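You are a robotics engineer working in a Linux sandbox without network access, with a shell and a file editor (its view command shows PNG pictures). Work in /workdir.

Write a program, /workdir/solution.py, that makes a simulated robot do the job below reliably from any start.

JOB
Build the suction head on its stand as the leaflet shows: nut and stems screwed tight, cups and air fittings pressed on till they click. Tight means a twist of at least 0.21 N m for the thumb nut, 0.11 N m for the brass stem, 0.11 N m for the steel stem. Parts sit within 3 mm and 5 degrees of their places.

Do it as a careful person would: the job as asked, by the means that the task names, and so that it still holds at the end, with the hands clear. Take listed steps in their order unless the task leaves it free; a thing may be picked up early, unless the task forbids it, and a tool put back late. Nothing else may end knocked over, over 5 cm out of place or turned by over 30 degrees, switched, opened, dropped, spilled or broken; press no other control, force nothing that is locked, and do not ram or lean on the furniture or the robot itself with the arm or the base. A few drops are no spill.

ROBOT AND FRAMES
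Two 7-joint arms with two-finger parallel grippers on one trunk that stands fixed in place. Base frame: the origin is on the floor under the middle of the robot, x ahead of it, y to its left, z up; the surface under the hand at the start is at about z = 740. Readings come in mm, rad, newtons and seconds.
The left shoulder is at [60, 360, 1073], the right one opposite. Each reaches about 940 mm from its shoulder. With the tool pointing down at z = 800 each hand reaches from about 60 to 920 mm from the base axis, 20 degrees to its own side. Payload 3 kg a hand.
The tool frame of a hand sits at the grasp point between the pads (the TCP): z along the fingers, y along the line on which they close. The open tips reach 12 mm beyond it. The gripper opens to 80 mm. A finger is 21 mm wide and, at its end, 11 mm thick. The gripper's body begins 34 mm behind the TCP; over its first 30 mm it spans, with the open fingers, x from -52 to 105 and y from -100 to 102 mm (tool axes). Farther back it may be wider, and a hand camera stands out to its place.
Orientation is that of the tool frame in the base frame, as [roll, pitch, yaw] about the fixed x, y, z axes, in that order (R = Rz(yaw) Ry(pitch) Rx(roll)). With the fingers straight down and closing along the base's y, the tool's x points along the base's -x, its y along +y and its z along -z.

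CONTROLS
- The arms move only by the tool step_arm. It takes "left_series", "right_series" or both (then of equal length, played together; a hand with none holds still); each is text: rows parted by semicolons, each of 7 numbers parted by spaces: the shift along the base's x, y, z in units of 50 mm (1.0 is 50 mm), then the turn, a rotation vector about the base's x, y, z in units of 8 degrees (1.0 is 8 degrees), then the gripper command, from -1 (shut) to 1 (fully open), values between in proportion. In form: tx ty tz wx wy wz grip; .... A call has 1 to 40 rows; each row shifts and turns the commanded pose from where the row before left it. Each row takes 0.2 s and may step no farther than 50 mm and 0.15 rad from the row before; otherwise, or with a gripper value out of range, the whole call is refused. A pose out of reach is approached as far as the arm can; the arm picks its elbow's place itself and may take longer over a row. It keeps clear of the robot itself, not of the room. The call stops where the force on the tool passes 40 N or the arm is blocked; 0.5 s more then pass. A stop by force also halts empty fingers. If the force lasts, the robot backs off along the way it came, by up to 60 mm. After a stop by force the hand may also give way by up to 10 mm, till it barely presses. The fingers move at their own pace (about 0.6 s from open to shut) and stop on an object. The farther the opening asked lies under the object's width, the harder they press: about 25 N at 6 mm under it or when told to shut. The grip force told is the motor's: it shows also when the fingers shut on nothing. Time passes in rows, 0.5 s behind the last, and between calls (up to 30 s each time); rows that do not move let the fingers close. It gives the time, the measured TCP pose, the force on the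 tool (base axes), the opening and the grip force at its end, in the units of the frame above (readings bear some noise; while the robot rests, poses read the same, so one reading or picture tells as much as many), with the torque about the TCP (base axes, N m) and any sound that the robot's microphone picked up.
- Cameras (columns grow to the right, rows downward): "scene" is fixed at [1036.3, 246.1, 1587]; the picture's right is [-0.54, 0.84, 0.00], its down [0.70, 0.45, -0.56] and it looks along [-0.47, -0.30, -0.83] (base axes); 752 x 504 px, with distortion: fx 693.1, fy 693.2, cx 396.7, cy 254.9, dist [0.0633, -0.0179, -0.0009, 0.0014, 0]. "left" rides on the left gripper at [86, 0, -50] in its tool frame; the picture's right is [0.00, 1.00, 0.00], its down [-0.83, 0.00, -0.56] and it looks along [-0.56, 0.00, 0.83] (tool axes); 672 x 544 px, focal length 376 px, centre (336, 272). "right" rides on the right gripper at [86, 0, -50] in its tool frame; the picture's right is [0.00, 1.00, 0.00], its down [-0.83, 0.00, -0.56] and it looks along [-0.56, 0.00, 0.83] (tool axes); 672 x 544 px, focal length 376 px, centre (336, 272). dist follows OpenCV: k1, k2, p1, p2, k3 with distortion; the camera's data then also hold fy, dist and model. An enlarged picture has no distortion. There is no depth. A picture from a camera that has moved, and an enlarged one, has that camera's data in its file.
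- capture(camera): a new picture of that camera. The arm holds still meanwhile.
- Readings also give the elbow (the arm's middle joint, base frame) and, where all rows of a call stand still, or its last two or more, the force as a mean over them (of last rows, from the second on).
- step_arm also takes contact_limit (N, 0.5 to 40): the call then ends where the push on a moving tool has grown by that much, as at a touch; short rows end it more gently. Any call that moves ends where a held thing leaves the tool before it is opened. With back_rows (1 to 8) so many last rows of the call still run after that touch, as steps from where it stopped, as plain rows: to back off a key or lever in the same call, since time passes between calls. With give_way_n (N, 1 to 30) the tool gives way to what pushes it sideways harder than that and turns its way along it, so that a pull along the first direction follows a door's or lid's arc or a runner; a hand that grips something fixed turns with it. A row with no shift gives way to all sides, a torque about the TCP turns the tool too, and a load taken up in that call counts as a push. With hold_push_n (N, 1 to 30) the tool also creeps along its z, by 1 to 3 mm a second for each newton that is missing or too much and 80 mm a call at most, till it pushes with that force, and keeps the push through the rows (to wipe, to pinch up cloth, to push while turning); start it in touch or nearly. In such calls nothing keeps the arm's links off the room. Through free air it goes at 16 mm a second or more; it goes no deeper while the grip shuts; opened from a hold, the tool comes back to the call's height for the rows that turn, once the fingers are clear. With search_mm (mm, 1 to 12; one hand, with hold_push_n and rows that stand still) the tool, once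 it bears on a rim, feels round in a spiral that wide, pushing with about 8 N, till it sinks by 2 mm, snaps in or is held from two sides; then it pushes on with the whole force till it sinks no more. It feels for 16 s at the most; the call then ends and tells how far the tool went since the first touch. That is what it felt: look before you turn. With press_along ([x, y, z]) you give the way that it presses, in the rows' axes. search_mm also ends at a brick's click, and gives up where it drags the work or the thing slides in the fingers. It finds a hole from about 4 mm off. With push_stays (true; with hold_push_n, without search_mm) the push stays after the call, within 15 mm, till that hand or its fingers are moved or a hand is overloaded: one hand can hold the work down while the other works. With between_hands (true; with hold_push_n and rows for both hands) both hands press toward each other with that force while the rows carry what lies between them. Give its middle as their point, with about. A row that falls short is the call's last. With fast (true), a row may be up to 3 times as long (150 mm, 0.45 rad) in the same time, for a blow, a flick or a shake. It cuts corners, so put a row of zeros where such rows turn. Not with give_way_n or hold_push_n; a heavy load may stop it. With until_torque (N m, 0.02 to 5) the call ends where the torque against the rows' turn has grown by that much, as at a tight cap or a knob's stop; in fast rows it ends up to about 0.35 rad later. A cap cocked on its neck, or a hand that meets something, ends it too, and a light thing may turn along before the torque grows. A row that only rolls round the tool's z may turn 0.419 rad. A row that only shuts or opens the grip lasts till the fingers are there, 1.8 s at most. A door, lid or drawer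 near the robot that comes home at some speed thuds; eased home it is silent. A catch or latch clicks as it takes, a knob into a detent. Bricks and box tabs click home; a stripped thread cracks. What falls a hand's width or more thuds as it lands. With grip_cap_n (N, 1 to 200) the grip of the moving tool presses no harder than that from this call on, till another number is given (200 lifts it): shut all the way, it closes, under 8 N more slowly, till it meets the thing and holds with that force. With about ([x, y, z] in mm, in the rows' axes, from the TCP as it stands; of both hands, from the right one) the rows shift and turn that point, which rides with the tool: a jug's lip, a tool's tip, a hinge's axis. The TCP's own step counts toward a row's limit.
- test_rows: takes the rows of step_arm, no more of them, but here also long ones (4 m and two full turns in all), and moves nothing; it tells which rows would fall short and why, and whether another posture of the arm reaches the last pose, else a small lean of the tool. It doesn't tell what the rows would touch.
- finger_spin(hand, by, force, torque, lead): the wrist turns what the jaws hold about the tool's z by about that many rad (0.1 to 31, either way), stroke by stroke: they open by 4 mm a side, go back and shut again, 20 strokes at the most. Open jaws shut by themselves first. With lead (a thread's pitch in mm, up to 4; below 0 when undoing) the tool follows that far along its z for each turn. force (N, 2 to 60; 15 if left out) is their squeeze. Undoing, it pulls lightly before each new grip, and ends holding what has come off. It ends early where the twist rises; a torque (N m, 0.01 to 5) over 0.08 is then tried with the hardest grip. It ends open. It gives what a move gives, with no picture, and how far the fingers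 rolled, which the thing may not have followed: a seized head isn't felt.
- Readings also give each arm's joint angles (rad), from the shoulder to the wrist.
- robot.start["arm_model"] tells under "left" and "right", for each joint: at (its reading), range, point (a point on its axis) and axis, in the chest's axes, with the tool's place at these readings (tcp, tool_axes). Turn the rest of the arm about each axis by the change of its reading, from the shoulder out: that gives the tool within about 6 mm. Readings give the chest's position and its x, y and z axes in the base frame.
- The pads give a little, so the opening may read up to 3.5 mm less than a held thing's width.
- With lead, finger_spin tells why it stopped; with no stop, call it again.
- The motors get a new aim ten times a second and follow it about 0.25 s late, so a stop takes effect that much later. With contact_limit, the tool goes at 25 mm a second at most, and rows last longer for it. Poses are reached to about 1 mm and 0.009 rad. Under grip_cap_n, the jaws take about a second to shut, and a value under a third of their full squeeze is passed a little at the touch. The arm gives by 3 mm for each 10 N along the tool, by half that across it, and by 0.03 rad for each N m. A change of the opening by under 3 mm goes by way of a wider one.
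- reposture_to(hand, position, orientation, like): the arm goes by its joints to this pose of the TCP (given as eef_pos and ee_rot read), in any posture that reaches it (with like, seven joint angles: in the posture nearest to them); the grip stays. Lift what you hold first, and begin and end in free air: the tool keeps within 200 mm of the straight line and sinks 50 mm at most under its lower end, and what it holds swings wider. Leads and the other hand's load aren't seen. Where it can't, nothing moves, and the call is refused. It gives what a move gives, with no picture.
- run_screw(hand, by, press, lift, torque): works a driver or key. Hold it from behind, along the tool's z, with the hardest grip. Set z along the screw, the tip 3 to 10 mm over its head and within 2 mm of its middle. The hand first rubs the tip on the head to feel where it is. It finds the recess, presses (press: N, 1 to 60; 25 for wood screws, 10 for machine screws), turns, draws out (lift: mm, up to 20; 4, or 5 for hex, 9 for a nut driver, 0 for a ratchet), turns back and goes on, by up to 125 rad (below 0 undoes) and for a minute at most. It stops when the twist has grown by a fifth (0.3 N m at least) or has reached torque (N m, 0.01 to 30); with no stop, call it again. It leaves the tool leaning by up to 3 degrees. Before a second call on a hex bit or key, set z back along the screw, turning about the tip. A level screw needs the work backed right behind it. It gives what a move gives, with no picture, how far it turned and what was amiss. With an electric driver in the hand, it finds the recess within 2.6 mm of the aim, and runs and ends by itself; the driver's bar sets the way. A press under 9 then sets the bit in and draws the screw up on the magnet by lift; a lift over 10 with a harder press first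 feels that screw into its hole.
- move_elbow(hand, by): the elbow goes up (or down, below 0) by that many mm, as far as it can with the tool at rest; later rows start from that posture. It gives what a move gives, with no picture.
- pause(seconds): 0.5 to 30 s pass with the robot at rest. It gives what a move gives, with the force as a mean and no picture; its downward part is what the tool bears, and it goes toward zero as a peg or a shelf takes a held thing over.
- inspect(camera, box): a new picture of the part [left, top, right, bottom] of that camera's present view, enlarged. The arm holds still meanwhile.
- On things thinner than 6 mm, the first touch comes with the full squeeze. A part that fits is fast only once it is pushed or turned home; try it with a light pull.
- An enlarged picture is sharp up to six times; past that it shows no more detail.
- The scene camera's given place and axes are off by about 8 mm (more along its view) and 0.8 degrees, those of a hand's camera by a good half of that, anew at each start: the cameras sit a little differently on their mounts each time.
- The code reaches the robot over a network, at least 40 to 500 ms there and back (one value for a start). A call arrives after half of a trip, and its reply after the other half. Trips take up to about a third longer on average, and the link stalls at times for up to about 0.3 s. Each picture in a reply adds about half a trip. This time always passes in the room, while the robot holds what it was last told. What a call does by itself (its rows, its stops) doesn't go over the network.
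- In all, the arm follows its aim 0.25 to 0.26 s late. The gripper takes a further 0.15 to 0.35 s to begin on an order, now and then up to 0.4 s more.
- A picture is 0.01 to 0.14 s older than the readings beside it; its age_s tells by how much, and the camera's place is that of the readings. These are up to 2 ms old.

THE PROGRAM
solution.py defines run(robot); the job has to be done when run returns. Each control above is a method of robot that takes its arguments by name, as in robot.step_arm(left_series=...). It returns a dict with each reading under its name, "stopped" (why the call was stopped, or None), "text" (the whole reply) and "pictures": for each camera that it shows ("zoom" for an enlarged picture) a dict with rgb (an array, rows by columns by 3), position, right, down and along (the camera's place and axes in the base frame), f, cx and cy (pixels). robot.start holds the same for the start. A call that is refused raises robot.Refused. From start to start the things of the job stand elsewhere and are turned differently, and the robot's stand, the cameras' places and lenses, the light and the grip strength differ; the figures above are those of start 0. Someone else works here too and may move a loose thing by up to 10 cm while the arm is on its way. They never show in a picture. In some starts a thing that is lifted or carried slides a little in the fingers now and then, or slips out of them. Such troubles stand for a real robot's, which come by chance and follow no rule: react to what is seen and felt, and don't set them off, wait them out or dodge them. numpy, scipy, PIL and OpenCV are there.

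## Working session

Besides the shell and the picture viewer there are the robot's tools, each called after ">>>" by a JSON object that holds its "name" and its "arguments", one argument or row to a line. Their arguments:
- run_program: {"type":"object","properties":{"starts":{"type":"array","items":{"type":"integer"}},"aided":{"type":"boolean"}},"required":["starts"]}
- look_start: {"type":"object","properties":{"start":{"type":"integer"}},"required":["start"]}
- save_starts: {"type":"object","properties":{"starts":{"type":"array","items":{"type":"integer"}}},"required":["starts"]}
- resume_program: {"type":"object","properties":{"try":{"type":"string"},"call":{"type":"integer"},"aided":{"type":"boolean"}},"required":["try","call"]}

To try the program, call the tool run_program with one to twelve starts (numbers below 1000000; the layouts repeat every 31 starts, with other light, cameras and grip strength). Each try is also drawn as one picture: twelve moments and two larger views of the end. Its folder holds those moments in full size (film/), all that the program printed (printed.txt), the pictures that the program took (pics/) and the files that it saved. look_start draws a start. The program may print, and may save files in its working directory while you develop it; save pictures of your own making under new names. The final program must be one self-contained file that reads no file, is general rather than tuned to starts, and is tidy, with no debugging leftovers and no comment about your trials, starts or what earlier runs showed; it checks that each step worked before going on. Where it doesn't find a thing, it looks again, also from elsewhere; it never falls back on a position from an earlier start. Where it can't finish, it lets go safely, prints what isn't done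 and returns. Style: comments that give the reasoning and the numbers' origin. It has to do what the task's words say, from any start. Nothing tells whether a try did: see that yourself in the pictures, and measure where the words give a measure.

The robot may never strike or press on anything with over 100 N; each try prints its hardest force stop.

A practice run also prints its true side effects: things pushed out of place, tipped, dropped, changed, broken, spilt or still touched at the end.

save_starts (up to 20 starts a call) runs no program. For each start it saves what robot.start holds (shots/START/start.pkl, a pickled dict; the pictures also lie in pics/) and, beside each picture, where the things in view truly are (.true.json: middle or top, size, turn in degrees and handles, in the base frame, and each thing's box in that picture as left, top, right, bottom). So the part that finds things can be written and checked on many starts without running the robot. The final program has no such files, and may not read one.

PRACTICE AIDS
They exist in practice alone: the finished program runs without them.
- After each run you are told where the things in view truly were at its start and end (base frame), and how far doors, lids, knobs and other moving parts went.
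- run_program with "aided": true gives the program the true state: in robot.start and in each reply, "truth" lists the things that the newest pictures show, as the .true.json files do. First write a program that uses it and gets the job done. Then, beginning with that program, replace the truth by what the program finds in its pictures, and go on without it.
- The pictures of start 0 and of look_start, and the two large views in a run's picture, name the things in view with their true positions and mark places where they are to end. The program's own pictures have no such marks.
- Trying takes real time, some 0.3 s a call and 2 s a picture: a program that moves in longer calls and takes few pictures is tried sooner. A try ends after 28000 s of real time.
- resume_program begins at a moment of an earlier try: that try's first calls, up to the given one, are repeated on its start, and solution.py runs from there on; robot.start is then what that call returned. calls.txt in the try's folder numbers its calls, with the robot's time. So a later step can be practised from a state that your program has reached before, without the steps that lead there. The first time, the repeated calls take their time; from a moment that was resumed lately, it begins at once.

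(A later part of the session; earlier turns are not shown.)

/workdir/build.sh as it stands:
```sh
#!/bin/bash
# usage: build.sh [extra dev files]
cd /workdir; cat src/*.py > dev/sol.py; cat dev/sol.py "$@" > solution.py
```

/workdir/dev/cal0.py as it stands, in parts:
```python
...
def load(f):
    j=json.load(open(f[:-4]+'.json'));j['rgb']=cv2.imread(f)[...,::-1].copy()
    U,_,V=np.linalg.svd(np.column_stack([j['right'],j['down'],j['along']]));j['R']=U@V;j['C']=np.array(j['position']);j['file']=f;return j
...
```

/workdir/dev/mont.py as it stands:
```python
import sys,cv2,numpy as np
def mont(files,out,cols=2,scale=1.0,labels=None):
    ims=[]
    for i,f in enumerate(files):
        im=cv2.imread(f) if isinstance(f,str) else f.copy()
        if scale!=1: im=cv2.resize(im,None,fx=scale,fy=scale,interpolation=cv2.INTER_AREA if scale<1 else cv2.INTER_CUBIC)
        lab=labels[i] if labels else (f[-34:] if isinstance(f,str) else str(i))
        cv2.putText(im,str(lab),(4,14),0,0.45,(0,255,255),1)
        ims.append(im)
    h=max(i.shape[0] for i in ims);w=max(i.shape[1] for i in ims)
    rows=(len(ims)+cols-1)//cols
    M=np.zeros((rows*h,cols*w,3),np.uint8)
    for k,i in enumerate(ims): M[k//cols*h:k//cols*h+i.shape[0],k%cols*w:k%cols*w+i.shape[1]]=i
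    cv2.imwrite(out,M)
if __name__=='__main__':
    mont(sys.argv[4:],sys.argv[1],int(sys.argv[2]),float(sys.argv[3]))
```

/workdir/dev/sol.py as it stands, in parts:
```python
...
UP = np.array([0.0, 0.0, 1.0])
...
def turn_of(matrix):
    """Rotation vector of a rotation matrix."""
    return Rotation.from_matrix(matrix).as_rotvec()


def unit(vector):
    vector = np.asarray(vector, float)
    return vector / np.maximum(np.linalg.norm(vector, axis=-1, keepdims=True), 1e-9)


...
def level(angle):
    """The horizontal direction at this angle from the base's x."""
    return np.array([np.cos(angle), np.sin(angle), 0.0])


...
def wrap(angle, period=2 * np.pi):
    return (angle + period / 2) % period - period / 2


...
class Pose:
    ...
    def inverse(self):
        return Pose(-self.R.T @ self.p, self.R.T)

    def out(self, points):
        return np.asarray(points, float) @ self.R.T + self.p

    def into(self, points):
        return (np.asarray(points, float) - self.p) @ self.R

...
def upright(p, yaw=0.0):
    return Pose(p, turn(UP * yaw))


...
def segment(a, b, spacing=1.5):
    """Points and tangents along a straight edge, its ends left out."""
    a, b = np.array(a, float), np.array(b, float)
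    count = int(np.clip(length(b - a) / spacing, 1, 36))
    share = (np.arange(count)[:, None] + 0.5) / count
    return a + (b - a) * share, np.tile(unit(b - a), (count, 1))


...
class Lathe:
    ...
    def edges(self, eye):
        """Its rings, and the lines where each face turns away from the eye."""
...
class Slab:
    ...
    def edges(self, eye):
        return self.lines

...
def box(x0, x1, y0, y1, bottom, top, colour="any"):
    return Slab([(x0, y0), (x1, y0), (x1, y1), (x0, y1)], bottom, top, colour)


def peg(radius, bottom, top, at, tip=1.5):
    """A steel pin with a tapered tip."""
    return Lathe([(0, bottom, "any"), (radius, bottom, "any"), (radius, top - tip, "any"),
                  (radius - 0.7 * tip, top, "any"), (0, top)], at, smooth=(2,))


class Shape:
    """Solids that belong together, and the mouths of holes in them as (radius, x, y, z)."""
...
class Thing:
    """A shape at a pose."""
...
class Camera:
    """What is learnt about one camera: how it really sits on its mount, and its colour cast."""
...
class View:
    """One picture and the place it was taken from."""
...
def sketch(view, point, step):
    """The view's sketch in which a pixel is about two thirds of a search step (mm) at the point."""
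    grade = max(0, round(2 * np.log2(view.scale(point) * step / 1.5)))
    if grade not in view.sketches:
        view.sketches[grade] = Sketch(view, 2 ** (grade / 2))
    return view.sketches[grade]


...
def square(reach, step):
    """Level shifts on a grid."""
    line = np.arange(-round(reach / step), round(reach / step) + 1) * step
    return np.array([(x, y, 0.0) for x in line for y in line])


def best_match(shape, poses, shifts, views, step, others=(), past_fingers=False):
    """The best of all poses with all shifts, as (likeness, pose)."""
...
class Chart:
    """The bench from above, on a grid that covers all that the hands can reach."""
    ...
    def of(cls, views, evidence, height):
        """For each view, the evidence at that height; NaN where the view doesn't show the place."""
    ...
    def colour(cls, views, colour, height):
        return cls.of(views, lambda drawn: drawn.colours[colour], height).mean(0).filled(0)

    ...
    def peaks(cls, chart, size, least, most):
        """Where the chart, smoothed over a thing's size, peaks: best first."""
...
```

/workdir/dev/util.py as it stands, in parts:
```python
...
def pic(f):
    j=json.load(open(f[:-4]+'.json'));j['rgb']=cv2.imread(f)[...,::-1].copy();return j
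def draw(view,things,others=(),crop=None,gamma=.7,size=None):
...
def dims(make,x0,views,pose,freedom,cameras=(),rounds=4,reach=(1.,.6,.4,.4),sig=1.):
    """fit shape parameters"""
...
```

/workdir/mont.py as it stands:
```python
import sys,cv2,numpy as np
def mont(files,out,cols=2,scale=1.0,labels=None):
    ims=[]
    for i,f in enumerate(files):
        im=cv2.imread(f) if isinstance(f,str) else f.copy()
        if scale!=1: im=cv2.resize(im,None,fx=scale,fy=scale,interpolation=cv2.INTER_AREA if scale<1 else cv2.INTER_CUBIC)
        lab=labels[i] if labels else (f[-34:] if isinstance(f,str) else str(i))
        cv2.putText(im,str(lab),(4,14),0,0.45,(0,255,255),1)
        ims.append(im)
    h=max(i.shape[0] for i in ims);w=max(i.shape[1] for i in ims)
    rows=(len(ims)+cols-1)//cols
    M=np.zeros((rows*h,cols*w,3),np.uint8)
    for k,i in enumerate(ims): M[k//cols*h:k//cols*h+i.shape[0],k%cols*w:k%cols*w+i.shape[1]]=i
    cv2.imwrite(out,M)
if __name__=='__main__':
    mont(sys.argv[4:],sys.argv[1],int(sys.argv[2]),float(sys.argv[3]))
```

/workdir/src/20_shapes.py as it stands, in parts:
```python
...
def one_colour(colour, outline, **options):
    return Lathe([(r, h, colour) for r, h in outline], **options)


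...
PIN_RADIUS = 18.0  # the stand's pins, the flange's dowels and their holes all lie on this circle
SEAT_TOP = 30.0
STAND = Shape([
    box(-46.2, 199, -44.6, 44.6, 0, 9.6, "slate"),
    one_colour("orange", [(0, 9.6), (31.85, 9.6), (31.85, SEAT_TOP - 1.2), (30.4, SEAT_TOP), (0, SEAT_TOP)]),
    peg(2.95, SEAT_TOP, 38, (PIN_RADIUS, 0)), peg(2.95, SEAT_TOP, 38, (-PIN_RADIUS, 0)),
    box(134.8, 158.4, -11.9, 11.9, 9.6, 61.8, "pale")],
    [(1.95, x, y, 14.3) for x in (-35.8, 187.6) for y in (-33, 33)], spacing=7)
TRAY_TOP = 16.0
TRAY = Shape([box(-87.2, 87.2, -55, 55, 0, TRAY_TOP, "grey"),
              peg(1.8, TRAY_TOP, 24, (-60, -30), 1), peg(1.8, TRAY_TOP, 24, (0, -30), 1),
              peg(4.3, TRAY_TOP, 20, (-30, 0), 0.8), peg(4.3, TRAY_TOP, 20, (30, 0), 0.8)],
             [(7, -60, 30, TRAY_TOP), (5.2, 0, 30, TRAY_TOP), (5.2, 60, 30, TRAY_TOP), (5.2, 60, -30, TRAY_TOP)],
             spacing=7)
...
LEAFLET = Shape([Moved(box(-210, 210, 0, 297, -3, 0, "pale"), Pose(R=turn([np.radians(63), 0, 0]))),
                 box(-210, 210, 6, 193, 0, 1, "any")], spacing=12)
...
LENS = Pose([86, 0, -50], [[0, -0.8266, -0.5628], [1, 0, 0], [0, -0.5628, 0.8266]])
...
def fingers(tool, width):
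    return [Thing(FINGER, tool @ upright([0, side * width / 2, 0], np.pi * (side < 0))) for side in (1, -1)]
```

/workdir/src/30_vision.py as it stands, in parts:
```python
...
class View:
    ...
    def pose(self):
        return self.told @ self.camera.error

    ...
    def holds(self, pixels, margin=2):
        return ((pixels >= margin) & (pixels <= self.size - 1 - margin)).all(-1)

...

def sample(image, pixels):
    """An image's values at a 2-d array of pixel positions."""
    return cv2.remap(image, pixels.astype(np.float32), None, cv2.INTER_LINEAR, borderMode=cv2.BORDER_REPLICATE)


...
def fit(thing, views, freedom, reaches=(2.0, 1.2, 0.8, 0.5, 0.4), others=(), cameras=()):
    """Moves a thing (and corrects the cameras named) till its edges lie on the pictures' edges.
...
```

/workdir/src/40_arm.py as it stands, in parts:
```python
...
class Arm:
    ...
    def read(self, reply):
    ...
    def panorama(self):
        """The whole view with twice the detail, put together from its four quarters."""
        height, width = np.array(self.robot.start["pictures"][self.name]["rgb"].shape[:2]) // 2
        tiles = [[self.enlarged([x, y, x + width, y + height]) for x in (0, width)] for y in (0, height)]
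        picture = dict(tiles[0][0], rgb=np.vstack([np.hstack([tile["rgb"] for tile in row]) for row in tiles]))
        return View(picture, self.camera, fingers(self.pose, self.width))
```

>>> {"name": "run_program", "arguments": {
  "starts": [0,5,10,23],
  "aided": true
}}

```text
start 0: the program ran to its end; ended at 16 s after 18 calls; force stops 0; side effects: none; picture: runs/009_start0/film.png
truly, at the start (base frame, mm): tool flange middle [788.0, 43.0, 772.0], turned -90.0 degrees; spacer middle [587.0, 151.0, 747.0], turned -57.0 degrees; tool arm middle [676.0, -72.0, 745.0], turned -169.0 degrees; thick washer middle [506.0, -18.0, 744.0], turned -169.0 degrees; brass stem middle [443.0, -193.0, 770.0], turned 26.0 degrees; suction cup middle [467.0, -19.0, 753.0], turned 136.0 degrees; steel stem middle [725.0, -153.0, 770.0], turned -26.0 degrees; suction cup middle [526.0, 114.0, 750.0], turned 151.0 degrees; air fitting middle [538.0, -122.0, 754.0], turned -27.0 degrees; air fitting middle [631.0, -153.0, 754.0], turned -75.0 degrees; thumb nut middle [723.0, 100.0, 749.0], turned -161.0 degrees; leaflet middle [586.0, -330.0, 873.0], turned 177.0 degrees; seal carton middle [875.0, -375.0, 755.0], turned -178.0 degrees; seal carton middle [872.0, -432.0, 755.0], turned 177.0 degrees; seal carton middle [875.0, -489.0, 755.0], turned -179.0 degrees
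truly, at the end (base frame, mm): tool flange middle [788.0, 43.0, 772.0], turned -90.0 degrees; spacer middle [587.0, 151.0, 747.0], turned -57.0 degrees; tool arm middle [676.0, -72.0, 745.0], turned -169.0 degrees; thick washer middle [506.0, -18.0, 744.0], turned -169.0 degrees; brass stem middle [443.0, -193.0, 770.0], turned 26.0 degrees; suction cup middle [467.0, -19.0, 753.0], turned 136.0 degrees; steel stem middle [725.0, -153.0, 770.0], turned -26.0 degrees; suction cup middle [526.0, 114.0, 750.0], turned 151.0 degrees; air fitting middle [538.0, -122.0, 754.0], turned -27.0 degrees; air fitting middle [631.0, -153.0, 754.0], turned -75.0 degrees; thumb nut middle [723.0, 100.0, 749.0], turned -161.0 degrees; leaflet middle [586.0, -330.0, 873.0], turned 177.0 degrees
[0.69414768 0.20722321 0.05032378 1.62103226 0.15857357 1.49994546
 0.71859016]
[ 0.9437297   0.4        -0.97763842] [0.443 0.216 0.332 1.627 0.103 1.487 0.759] None
[ 0.32893302  0.11522893  0.1060613   1.78566584 -0.24327116  1.3537011
 -1.06986145]
[-0.5        -1.2437297   0.02236158] [ 0.195  0.124  0.253  1.778 -0.265  1.367 -1.058] None
[ 0.49695159  0.60261409  0.07521849  1.13968589 -0.18861476  1.19323682
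 -2.52562669]
[-0.64727748  0.20955088  0.22236158] [ 0.265  0.641  0.44   1.127 -0.421  1.232 -2.433] None

start 5: the program ran to its end; ended at 19 s after 18 calls; force stops 0; side effects: none; picture: runs/009_start5/film.png
truly, at the start (base frame, mm): tool flange middle [507.0, 186.0, 772.0], turned -19.0 degrees; spacer middle [808.0, 194.0, 747.0], turned 125.0 degrees; tool arm middle [690.0, -52.0, 745.0], turned -136.0 degrees; thick washer middle [536.0, 22.0, 744.0], turned 151.0 degrees; brass stem middle [875.0, 175.0, 770.0], turned 96.0 degrees; suction cup middle [603.0, 257.0, 753.0], turned 24.0 degrees; steel stem middle [622.0, 43.0, 770.0], turned -57.0 degrees; suction cup middle [636.0, -44.0, 753.0], turned -89.0 degrees; air fitting middle [423.0, -30.0, 754.0], turned -3.0 degrees; thumb nut middle [696.0, 79.0, 749.0], turned 96.0 degrees; leaflet middle [788.0, -182.0, 873.0], turned -132.0 degrees
truly, at the end (base frame, mm): tool flange middle [507.0, 186.0, 772.0], turned -19.0 degrees; spacer middle [808.0, 194.0, 747.0], turned 125.0 degrees; tool arm middle [690.0, -52.0, 745.0], turned -136.0 degrees; thick washer middle [536.0, 22.0, 744.0], turned 151.0 degrees; brass stem middle [875.0, 175.0, 770.0], turned 96.0 degrees; suction cup middle [603.0, 257.0, 753.0], turned 24.0 degrees; steel stem middle [622.0, 43.0, 770.0], turned -57.0 degrees; suction cup middle [636.0, -44.0, 753.0], turned -89.0 degrees; air fitting middle [423.0, -30.0, 754.0], turned -3.0 degrees; air fitting middle [394.0, -68.0, 754.0], turned -30.0 degrees; thumb nut middle [696.0, 79.0, 749.0], turned 96.0 degrees; leaflet middle [788.0, -182.0, 873.0], turned -132.0 degrees
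[0.68133468 0.20718667 0.06515692 1.62198303 0.15555747 1.49882685
 0.72018209]
[ 1.5437297  -1.8        -0.07763842] [0.344 0.234 0.447 1.614 0.077 1.491 0.777] None
[ 0.21733893  0.1197316   0.22464735  1.78218261 -0.25825118  1.35874647
 -1.05997978]
[-0.5         0.6562703   0.92236158] [ 0.086  0.122  0.363  1.782 -0.274  1.363 -1.051] None
[ 0.44929292  0.60779543  0.14932608  1.13557487 -0.23604812  1.1994242
 -2.50560732]
[ 0.85272252  0.70955088 -1.37763842] [ 0.211  0.665  0.531  1.119 -0.492  1.248 -2.407] None

start 10: the program ran to its end; ended at 14 s after 18 calls; force stops 0; side effects: none; picture: runs/009_start10/film.png
truly, at the start (base frame, mm): tool flange middle [774.0, -2.0, 772.0], turned 65.0 degrees; spacer middle [869.0, -24.0, 747.0], turned 71.0 degrees; tool arm middle [634.0, -166.0, 745.0], turned -1.0 degrees; thick washer middle [577.0, -99.0, 744.0], turned 165.0 degrees; brass stem middle [476.0, -72.0, 770.0], turned -105.0 degrees; suction cup middle [581.0, 6.0, 762.0], turned -149.0 degrees; steel stem middle [480.0, -224.0, 770.0], turned 172.0 degrees; suction cup middle [296.0, -124.0, 753.0], turned 149.0 degrees; air fitting middle [350.0, -51.0, 754.0], turned -53.0 degrees; air fitting middle [391.0, -219.0, 754.0], turned -79.0 degrees; thumb nut middle [796.0, -93.0, 749.0], turned -80.0 degrees; leaflet middle [542.0, -389.0, 873.0], turned 170.0 degrees
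truly, at the end (base frame, mm): tool flange middle [774.0, -2.0, 772.0], turned 65.0 degrees; spacer middle [869.0, -24.0, 747.0], turned 71.0 degrees; tool arm middle [634.0, -166.0, 745.0], turned -1.0 degrees; thick washer middle [577.0, -99.0, 744.0], turned 165.0 degrees; brass stem middle [476.0, -72.0, 770.0], turned -105.0 degrees; suction cup middle [581.0, 6.0, 762.0], turned -149.0 degrees; steel stem middle [480.0, -224.0, 770.0], turned 172.0 degrees; suction cup middle [296.0, -124.0, 753.0], turned 149.0 degrees; air fitting middle [350.0, -51.0, 754.0], turned -53.0 degrees; air fitting middle [391.0, -219.0, 754.0], turned -79.0 degrees; thumb nut middle [796.0, -93.0, 749.0], turned -80.0 degrees
[0.70773401 0.20557712 0.03537065 1.62409057 0.16075207 1.49813675
 0.71689047]
[ 1.1437297  -0.4        -0.17763842] [0.468 0.22  0.304 1.616 0.108 1.496 0.757] None
[ 0.28775373  0.11684462  0.14964972  1.78416173 -0.24845314  1.35585318
 -1.06677335]
[-0.4         1.2562703   0.12236158] [ 0.215  0.12   0.225  1.78  -0.255  1.363 -1.066] None
[ 0.48807399  0.60663486  0.08939073  1.13343967 -0.19780845  1.19678707
 -2.52203745]
[ 0.75272252 -2.49044912  0.12236158] [ 0.283  0.646  0.417  1.117 -0.405  1.229 -2.436] None

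start 23: the program ran to its end; ended at 16 s after 18 calls; force stops 0; side effects: none; picture: runs/009_start23/film.png
truly, at the start (base frame, mm): tool flange middle [674.0, 302.0, 772.0], turned -131.0 degrees; spacer middle [786.0, 284.0, 747.0], turned 177.0 degrees; tool arm middle [807.0, 178.0, 745.0], turned -134.0 degrees; thick washer middle [522.0, 186.0, 744.0], turned -163.0 degrees; brass stem middle [447.0, 152.0, 751.0], turned 45.0 degrees; suction cup middle [806.0, 74.0, 753.0], turned -172.0 degrees; steel stem middle [552.0, -219.0, 770.0], turned 85.0 degrees; suction cup middle [520.0, 189.0, 757.0], turned 46.0 degrees; air fitting middle [578.0, 42.0, 754.0], turned -11.0 degrees; air fitting middle [668.0, -48.0, 754.0], turned -92.0 degrees; thumb nut middle [708.0, 224.0, 749.0], turned -134.0 degrees; leaflet middle [816.0, -169.0, 873.0], turned -128.0 degrees
truly, at the end (base frame, mm): tool flange middle [674.0, 302.0, 772.0], turned -131.0 degrees; spacer middle [786.0, 284.0, 747.0], turned 177.0 degrees; tool arm middle [807.0, 178.0, 745.0], turned -134.0 degrees; thick washer middle [522.0, 186.0, 744.0], turned -163.0 degrees; brass stem middle [447.0, 152.0, 751.0], turned 45.0 degrees; suction cup middle [806.0, 74.0, 753.0], turned -172.0 degrees; steel stem middle [552.0, -219.0, 770.0], turned 85.0 degrees; suction cup middle [520.0, 189.0, 757.0], turned 46.0 degrees; air fitting middle [578.0, 42.0, 754.0], turned -11.0 degrees; air fitting middle [668.0, -48.0, 754.0], turned -92.0 degrees; thumb nut middle [708.0, 224.0, 749.0], turned -134.0 degrees; leaflet middle [816.0, -169.0, 873.0], turned -128.0 degrees
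[0.70276549 0.20708493 0.04131036 1.62174159 0.16016833 1.49947317
 0.7172276 ]
[ 0.2437297  -1.         -0.17763842] [0.351 0.227 0.438 1.623 0.08  1.487 0.773] None
[ 0.24015923  0.1162891   0.19992302  1.78543811 -0.25408171  1.35773066
 -1.06110609]
[-0.6         0.5562703  -0.37763842] [ 0.096  0.124  0.354  1.784 -0.279  1.363 -1.044] None
[ 0.47171981  0.60738475  0.11515801  1.13380718 -0.21434372  1.19803733
 -2.51484222]
[ 0.45272252 -0.59044912 -0.17763842] [ 0.218  0.668  0.525  1.11  -0.483  1.255 -2.405] None
```

```bash
cd /workdir && cat >> dev/util.py <<'E'
def panoramas(run,cam,n=3):
    fs=sorted(glob.glob(run+'/pics/*_zoom.png'));out=[]
    for k in range(n):
        t=[pic(f) for f in fs[4*k:4*k+4]]
        p=dict(t[0],rgb=np.vstack([np.hstack([t[0]['rgb'],t[1]['rgb']]),np.hstack([t[2]['rgb'],t[3]['rgb']])]))
        v=View(p,cam);tool=v.told@LENS.inverse();v.screens=fingers(tool,80);out.append(v)
    return out
def truths(s):
    seen={}
    for f in glob.glob(f'shots/{s%31}/pics/*.true.json'):
        for t in json.load(open(f))['things']: seen[(t['name'],tuple(t['centre']))]=t
    return list(seen.values())
E
cat > dev/t2.py <<'E'
from util import *
ims=[]
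for s in (0,23):
    for v in panoramas(f'runs/009_start{s}',Camera()): ims.append(draw(v,[],gamma=1));print(v.f,v.centre)
mont(ims,'v/a.png',3,.5)
E
python3 dev/t2.py; cat runs/009_start0/pics/00[4-7]_zoom.json; ls -l --time-style=full-iso runs/009*/printed.txt runs/009*/pics/004_zoom.png
```

```text
751.2 [671.5 543.5]
751.2 [671.5 543.5]
751.2 [671.5 543.5]
751.2 [671.5 543.5]
751.2 [671.5 543.5]
751.2 [671.5 543.5]
{"position": [401.2, -59.6, 1199.5], "right": [-0.0049, 1.0, -0.0001], "down": [0.9389, 0.0047, 0.344], "along": [0.344, 0.0016, -0.9389], "f": 751.2, "cx": 672.0, "cy": 544.0, "age_s": 0.031}{"position": [401.3, -59.5, 1199.5], "right": [-0.005, 1.0, -0.0003], "down": [0.9389, 0.0049, 0.3441], "along": [0.3441, 0.0015, -0.9389], "f": 751.2, "cx": 0.0, "cy": 544.0, "age_s": 0.027}-rw-r--r-- 1 agent agent 528 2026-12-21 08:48:36.472379547 +0000 runs/009_start0/printed.txt
-rw-r--r-- 1 agent agent 529 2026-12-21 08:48:35.916379528 +0000 runs/009_start10/printed.txt
-rw-r--r-- 1 agent agent 529 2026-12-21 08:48:37.032379566 +0000 runs/009_start23/printed.txt
-rw-r--r-- 1 agent agent 528 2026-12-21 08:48:39.264379643 +0000 runs/009_start5/printed.txtls: cannot access 'runs/009*/pics/004_zoom.png': No such file or directory
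```

View /workdir/v/a.png

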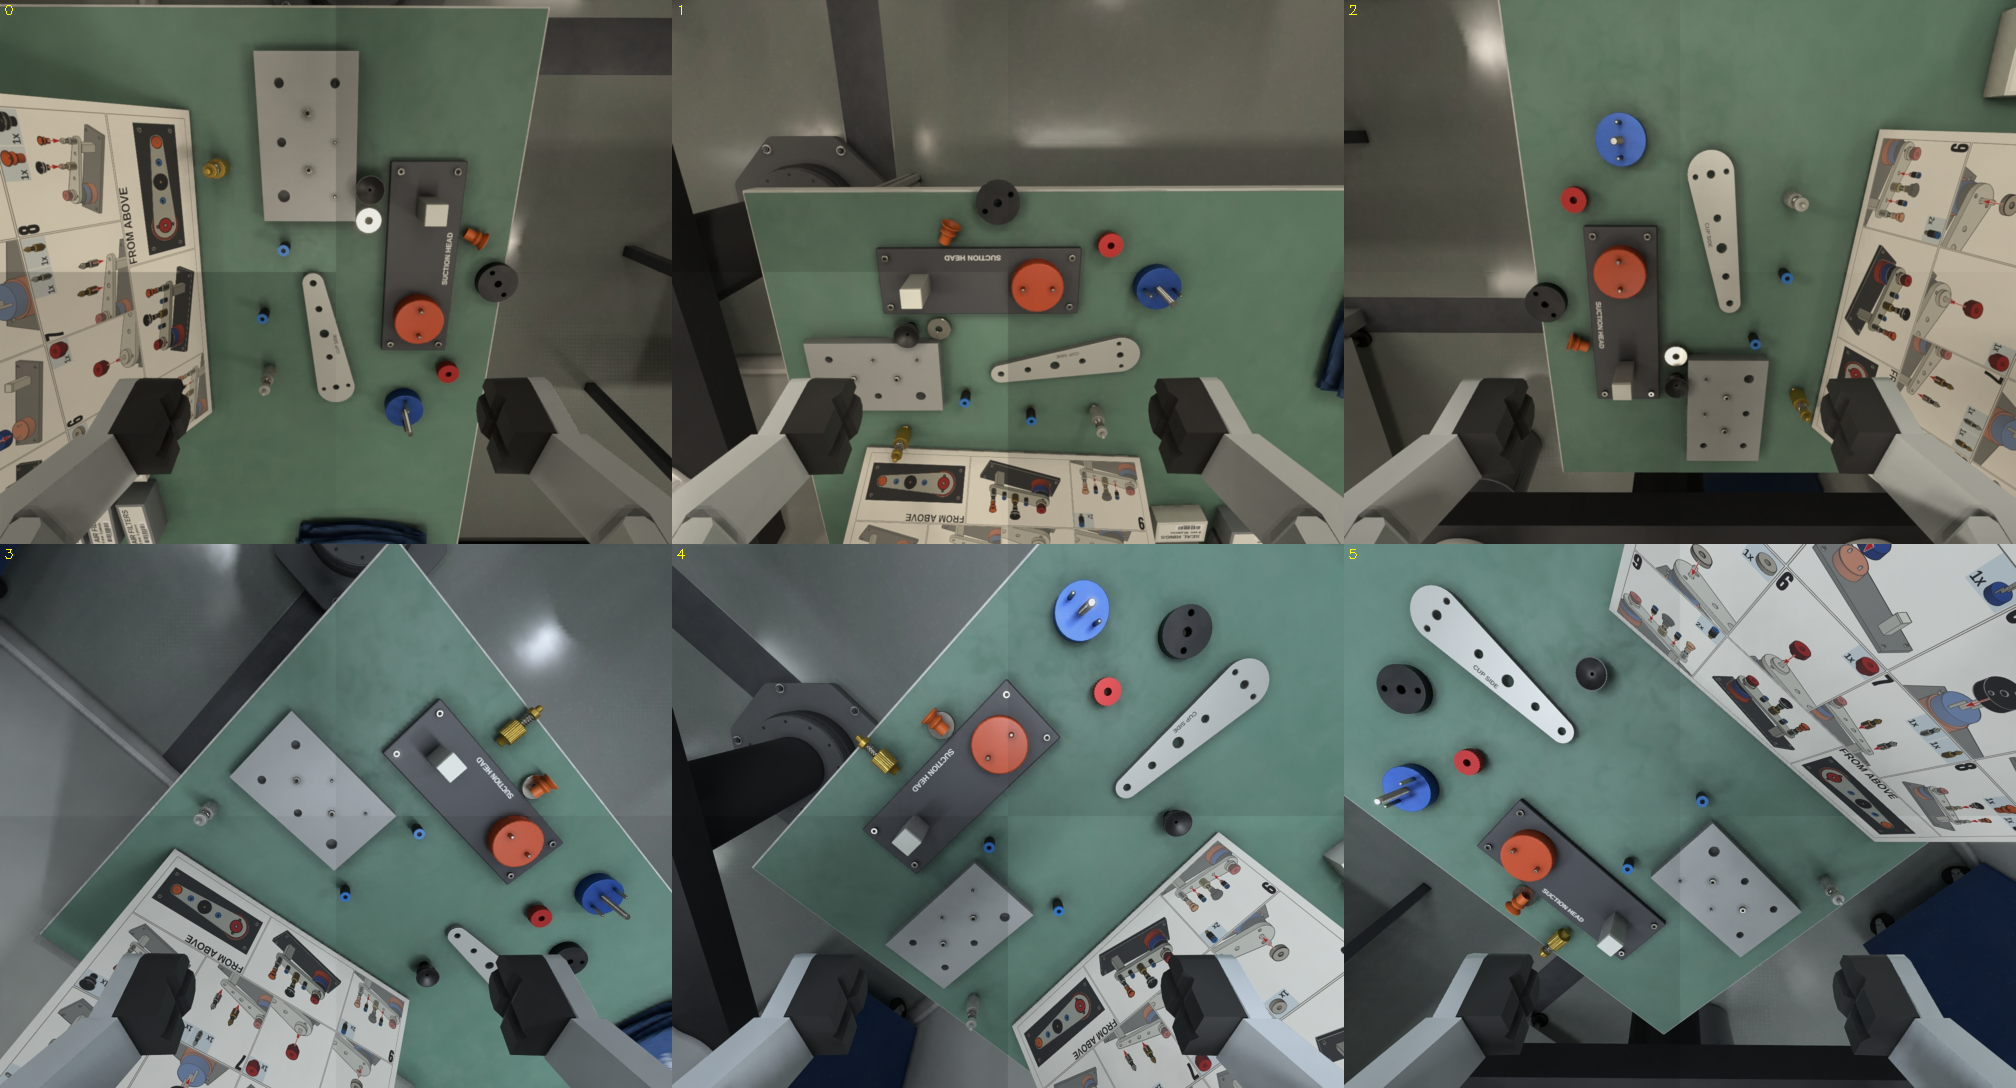

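```bash
cd /workdir && python3 - <<'E'
s=open('src/40_arm.py').read()
s=s.replace('''        picture = dict(tiles[0][0], rgb=np.vstack([np.hstack([tile["rgb"] for tile in row]) for row in tiles]))
        return View(picture, self.camera, fingers(self.pose, self.width))
''','''        return View(mosaic(tiles), self.camera, fingers(self.pose, self.width))
''')
open('src/40_arm.py','w').write(s)
s=open('src/30_vision.py').read()
s=s.replace('''def sample(image, pixels):''','''def mosaic(tiles):
    """One picture from two rows of two. The exposure differs between pictures, so it is matched at the seams."""
    def below(upper, lower):
        return np.concatenate([upper, lower * np.median((upper[-1] + 1) / (lower[0] + 1))])

    rows = [below(*(tile["rgb"].swapaxes(0, 1).astype(np.float32) for tile in row)).swapaxes(0, 1) for row in tiles]
    return dict(tiles[0][0], rgb=np.ascontiguousarray(below(*rows)))


def sample(image, pixels):''')
open('src/30_vision.py','w').write(s)
s=open('dev/util.py').read()
s=s.replace("p=dict(t[0],rgb=np.vstack([np.hstack([t[0]['rgb'],t[1]['rgb']]),np.hstack([t[2]['rgb'],t[3]['rgb']])]))","p=mosaic([t[:2],t[2:]])")
open('dev/util.py','w').write(s)
E
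cat > src/36_fixtures.py <<'E'
def mat_outline(views, table):
    """Chart of the distance (mm) inside the mat's edge; below 0 outside it. The mat is convex."""
    mat = ndimage.binary_opening(Chart.of(views, lambda drawn: drawn.colours["mat"], table).max(0).filled(0) > 0.6,
                                 iterations=3)
    labels, _ = ndimage.label(mat)
    cells = np.argwhere(np.bincount(labels[mat]).argmax() == labels)
    inside = cv2.fillConvexPoly(np.zeros(mat.shape, np.uint8), cv2.convexHull(cells[:, ::-1].astype(np.int32)), 1)
    return (ndimage.distance_transform_edt(inside) - ndimage.distance_transform_edt(1 - inside)) * Chart.CELL


def best_yaw(chart, spot, points, yaws):
    """The yaw at which a shape's points, set at the spot, cover most of what the chart shows."""
    return max(yaws, key=lambda yaw: chart[Chart.cells(upright(spot, yaw).out(points))].mean())


def find_plate(shape, spots, colour, top, views, table):
    """A flat fixture: its yaw from the patch of its colour, then its place from its edges."""
    chart, best = Chart.colour(views, colour, table + top), (0.0, None)
    for spot in spots:
        yaw = best_yaw(chart, spot, shape.points[shape.colours == colour], np.radians(np.arange(0, 360, 3)))
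        poses = [upright(spot + UP * table, yaw + more) for more in np.radians([-4, 0, 4])]
        best = max(best, best_match(shape, poses, square(20, 4), views, 5), key=lambda match: match[0])
    return Thing(shape, best[1]) if best[0] > 0.15 else None


def find_stand(views, table):
    """The stand is known by its orange seat, 64 mm across."""
    spots = Chart.peaks(Chart.colour(views, "orange", table + SEAT_TOP), 50, 0.3, 3)
    return find_plate(STAND, spots, "slate", 10, views, table)


def find_tray(views, table, on_mat):
    spots = Chart.peaks(Chart.colour(views, "grey", table + TRAY_TOP) * on_mat, 140, 0.3, 3)
    return find_plate(TRAY, spots, "grey", TRAY_TOP, views, table)


def find_leaflet(views, stand):
    """The pose, facing the stand, at which the board is pale just inside its edge and not just outside."""
    def frame(border):
        corners = [(-210 - border, -border, 0), (210 + border, -border, 0),
                   (210 + border, 297 + border, 0), (-210 - border, 297 + border, 0)]
        points = np.concatenate([segment(a, b, 36)[0] for a, b in zip(corners, corners[1:] + corners[:1])])
        return LEAFLET.solids[0].pose.out(points)

    points = np.concatenate([frame(-14), frame(-70), frame(14)])
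    signs = np.r_[np.ones(len(points) - len(frame(14))), -np.ones(len(frame(14)))]
    spots = Chart.GRID[::8, ::8].reshape(-1, 3) + UP * stand.pose.p[2]
    papers = []
    for view in views:
        drawn = sketch(view, stand.middle, 8)
        paper = cv2.blur(drawn.colours["pale"], (3, 3)) * (0.4 + 2 * cv2.blur(drawn.busy, (15, 15)))
        papers.append((view, drawn, (paper - 0.4 * drawn.colours["mat"] - 0.3) * drawn.open))
    best = (0.0, None)
    for yaw in np.radians(np.arange(0, 360, 5)):
        facing = spots[unit(stand.middle - spots) @ level(yaw - np.pi / 2) > 0.6]
        scores = np.zeros(len(facing))
        for view, drawn, paper in papers:
            pixels = view.pixels(facing[:, None] + upright([0, 0, 0], yaw).out(points))
            scores += (paper[drawn.cells(pixels)] * view.holds(pixels)) @ signs
        if len(scores) and scores.max() > best[0]:
            best = (scores.max(), upright(facing[scores.argmax()], yaw))
    return Thing(LEAFLET, best[1]) if best[1] else None


E
./build.sh; cat > dev/t3.py <<'E'
from util import *
ims=[]
for run in sys.argv[1:]:
    s=int(run.split('start')[1]);t=time.time()
    cam=Camera();V=panoramas(run,cam)
    cam.cast=np.median([c for c in map(mat_colour,(v.rgb for v in V)) if c is not None],axis=0)
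    st=find_stand(V,740);p0=st.pose.p.copy();t1=time.time()
    sh=fit(st,V,[15,15,2,0,0,.1],(10,7,5,3,2,1.5,1),cameras=[cam]);t2=time.time()
    mo=mat_outline(V,st.pose.p[2])
    lf=find_leaflet(V,st);l0=lf.pose;t3=time.time()
    ls=fit(lf,V,[15,15,0,0,0,.1],(16,12,8,5,3,2))
    tr=find_tray(V,st.pose.p[2],mo>0);ts=fit(tr,V,[15,15,0,0,0,.1],(6,4,3,2,1.5,1));t4=time.time()
    T=[x for x in truths(s) if x['name']=='leaflet'][0]
    print(s,'stand',p0,st.pose.p,round(np.degrees(st.pose.yaw),1),round(sh,2),'cam',cam.error.p,turn_of(cam.error.R))
    print('   leaflet',l0.out([0,96.5,0])[:2]-T['centre'][:2],lf.pose.out([0,96.5,0])[:2]-T['centre'][:2],round(np.degrees(wrap(lf.pose.yaw-np.radians(T['yaw']))),1),round(ls,2),'tray',st.pose.into(tr.pose.p),round(np.degrees(wrap(tr.pose.yaw-st.pose.yaw,np.pi*2)),1),round(ts,2),np.diff([t,t1,t2,t3,t4]))
    ims.append(draw(V[1],[st,lf,tr],gamma=1))
mont(ims,'v/a.png',2,.6)
E
python3 dev/t3.py runs/009_start*
```

```text
0 stand [634.  52. 740.] [635.545  50.142 739.93 ] 180.0 0.78 cam [ 0.001  4.248 -1.213] [-0.005  0.001  0.002]
   leaflet [-2.  -2.5] [ 1.161 -2.314] 0.0 0.96 tray [219.602 139.986   0.   ] 0.1 0.76 [3.176 0.378 5.704 1.642]
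10 stand [638.   0. 740.] [634.316  -0.866 739.405] -179.9 0.79 cam [-3.626  0.932 -5.752] [ 0.005  0.007 -0.003]
   leaflet [-6.757 -6.034] [-0.27 -4.73] -0.4 0.92 tray [216.654 140.512   0.   ] -179.9 0.56 [2.634 0.714 6.926 1.627]
23 stand [590. 164. 740.] [590.089 166.675 740.59 ] -135.1 0.81 cam [-1.001 -3.548  1.34 ] [-0.001  0.003 -0.003]
   leaflet [ 1.923 -1.029] [ 1.097 -2.021] -0.3 0.95 tray [219.566 139.701   0.   ] 0.0 0.77 [3.302 0.774 6.176 1.118]
5 stand [590. 164. 740.] [590.768 164.406 740.881] -134.8 0.79 cam [-1.48  -3.217  7.291] [-0.002  0.007 -0.004]
   leaflet [-2.077 -4.029] [ 4.121 -3.857] -0.0 0.92 tray [219.486 139.748   0.   ] -0.1 0.74 [3.553 0.704 5.055 1.337]
```

View /workdir/v/a.png

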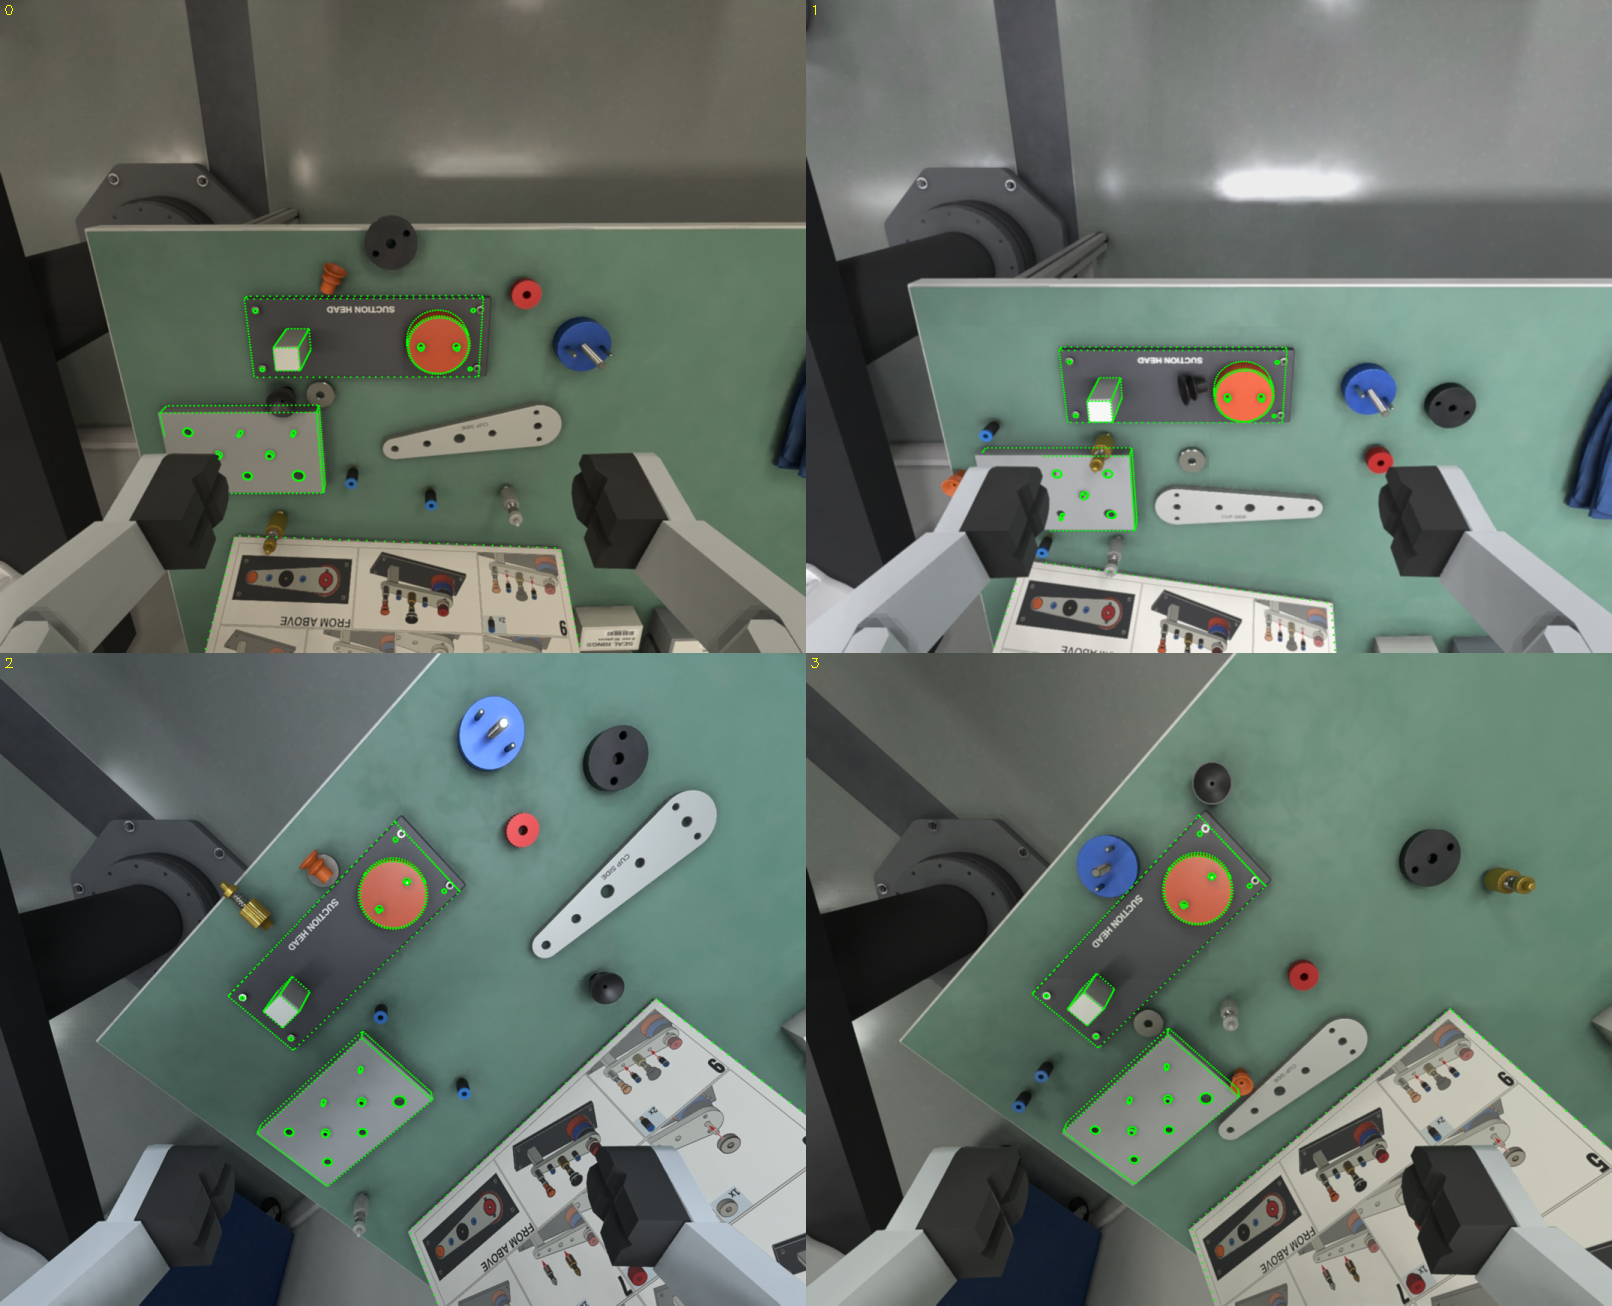

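```bash
cd /workdir && cat > dev/t4.py <<'E'
from util import *
def make(x):
    return Shape([box(x[0], x[1], -x[2], x[2], 0, x[3], "slate"),
    one_colour("orange", [(0, 9.6), (31.85, 9.6), (31.85, SEAT_TOP - 1.2), (30.4, SEAT_TOP), (0, SEAT_TOP)]),
    peg(2.95, SEAT_TOP, 38, (PIN_RADIUS, 0)), peg(2.95, SEAT_TOP, 38, (-PIN_RADIUS, 0)),
    box(x[4], x[5], -11.9, 11.9, 9.6, 61.8, "pale")],
    [(1.95, xx, y, 14.3) for xx in (x[6], x[7]) for y in (-x[8], x[8])], spacing=30)
for run in sys.argv[1:]:
    cam=Camera();V=panoramas(run,cam)
    cam.cast=np.median([c for c in map(mat_colour,(v.rgb for v in V)) if c is not None],axis=0)
    st=find_stand(V,740)
    x0=[-52,199,44.6,9.8,134.8,158.4,-42,188,35]
    st.shape=make(x0)
    fit(st,V,[15,15,2,0,0,.1],(10,7,5,3,2,1.5,1),cameras=[cam])
    x,t=dims(make,x0,V,st.pose,[3,3,.1,0,0,.03],[cam],reach=(3,2,1.5,1),sig=3)
    print(x,t.pose.p,cam.error.p)
E
python3 dev/t4.py runs/009_start*
```

```text
share 0.8443344334433444
[-54.137 198.907  44.694   9.177 135.082 158.7   -41.817 187.902  35.418] [635.518  50.18  739.904] [-0.781  4.158 -1.135]
share 0.8540965207631874
[-54.209 198.729  45.003   8.667 135.004 158.669 -41.578 187.298  35.035] [634.391  -0.979 739.59 ] [-2.726  1.365 -5.754]
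share 0.8614694335389792
[-53.63  199.127  44.934   9.546 135.324 158.571 -42.127 187.428  34.087] [590.071 167.    740.562] [-1.217 -2.372  0.627]
share 0.8473625140291807
[-53.321 198.879  44.792   9.852 134.967 158.29  -42.688 187.331  33.388] [591.145 164.43  740.88 ] [-0.697 -2.305  7.146]
```

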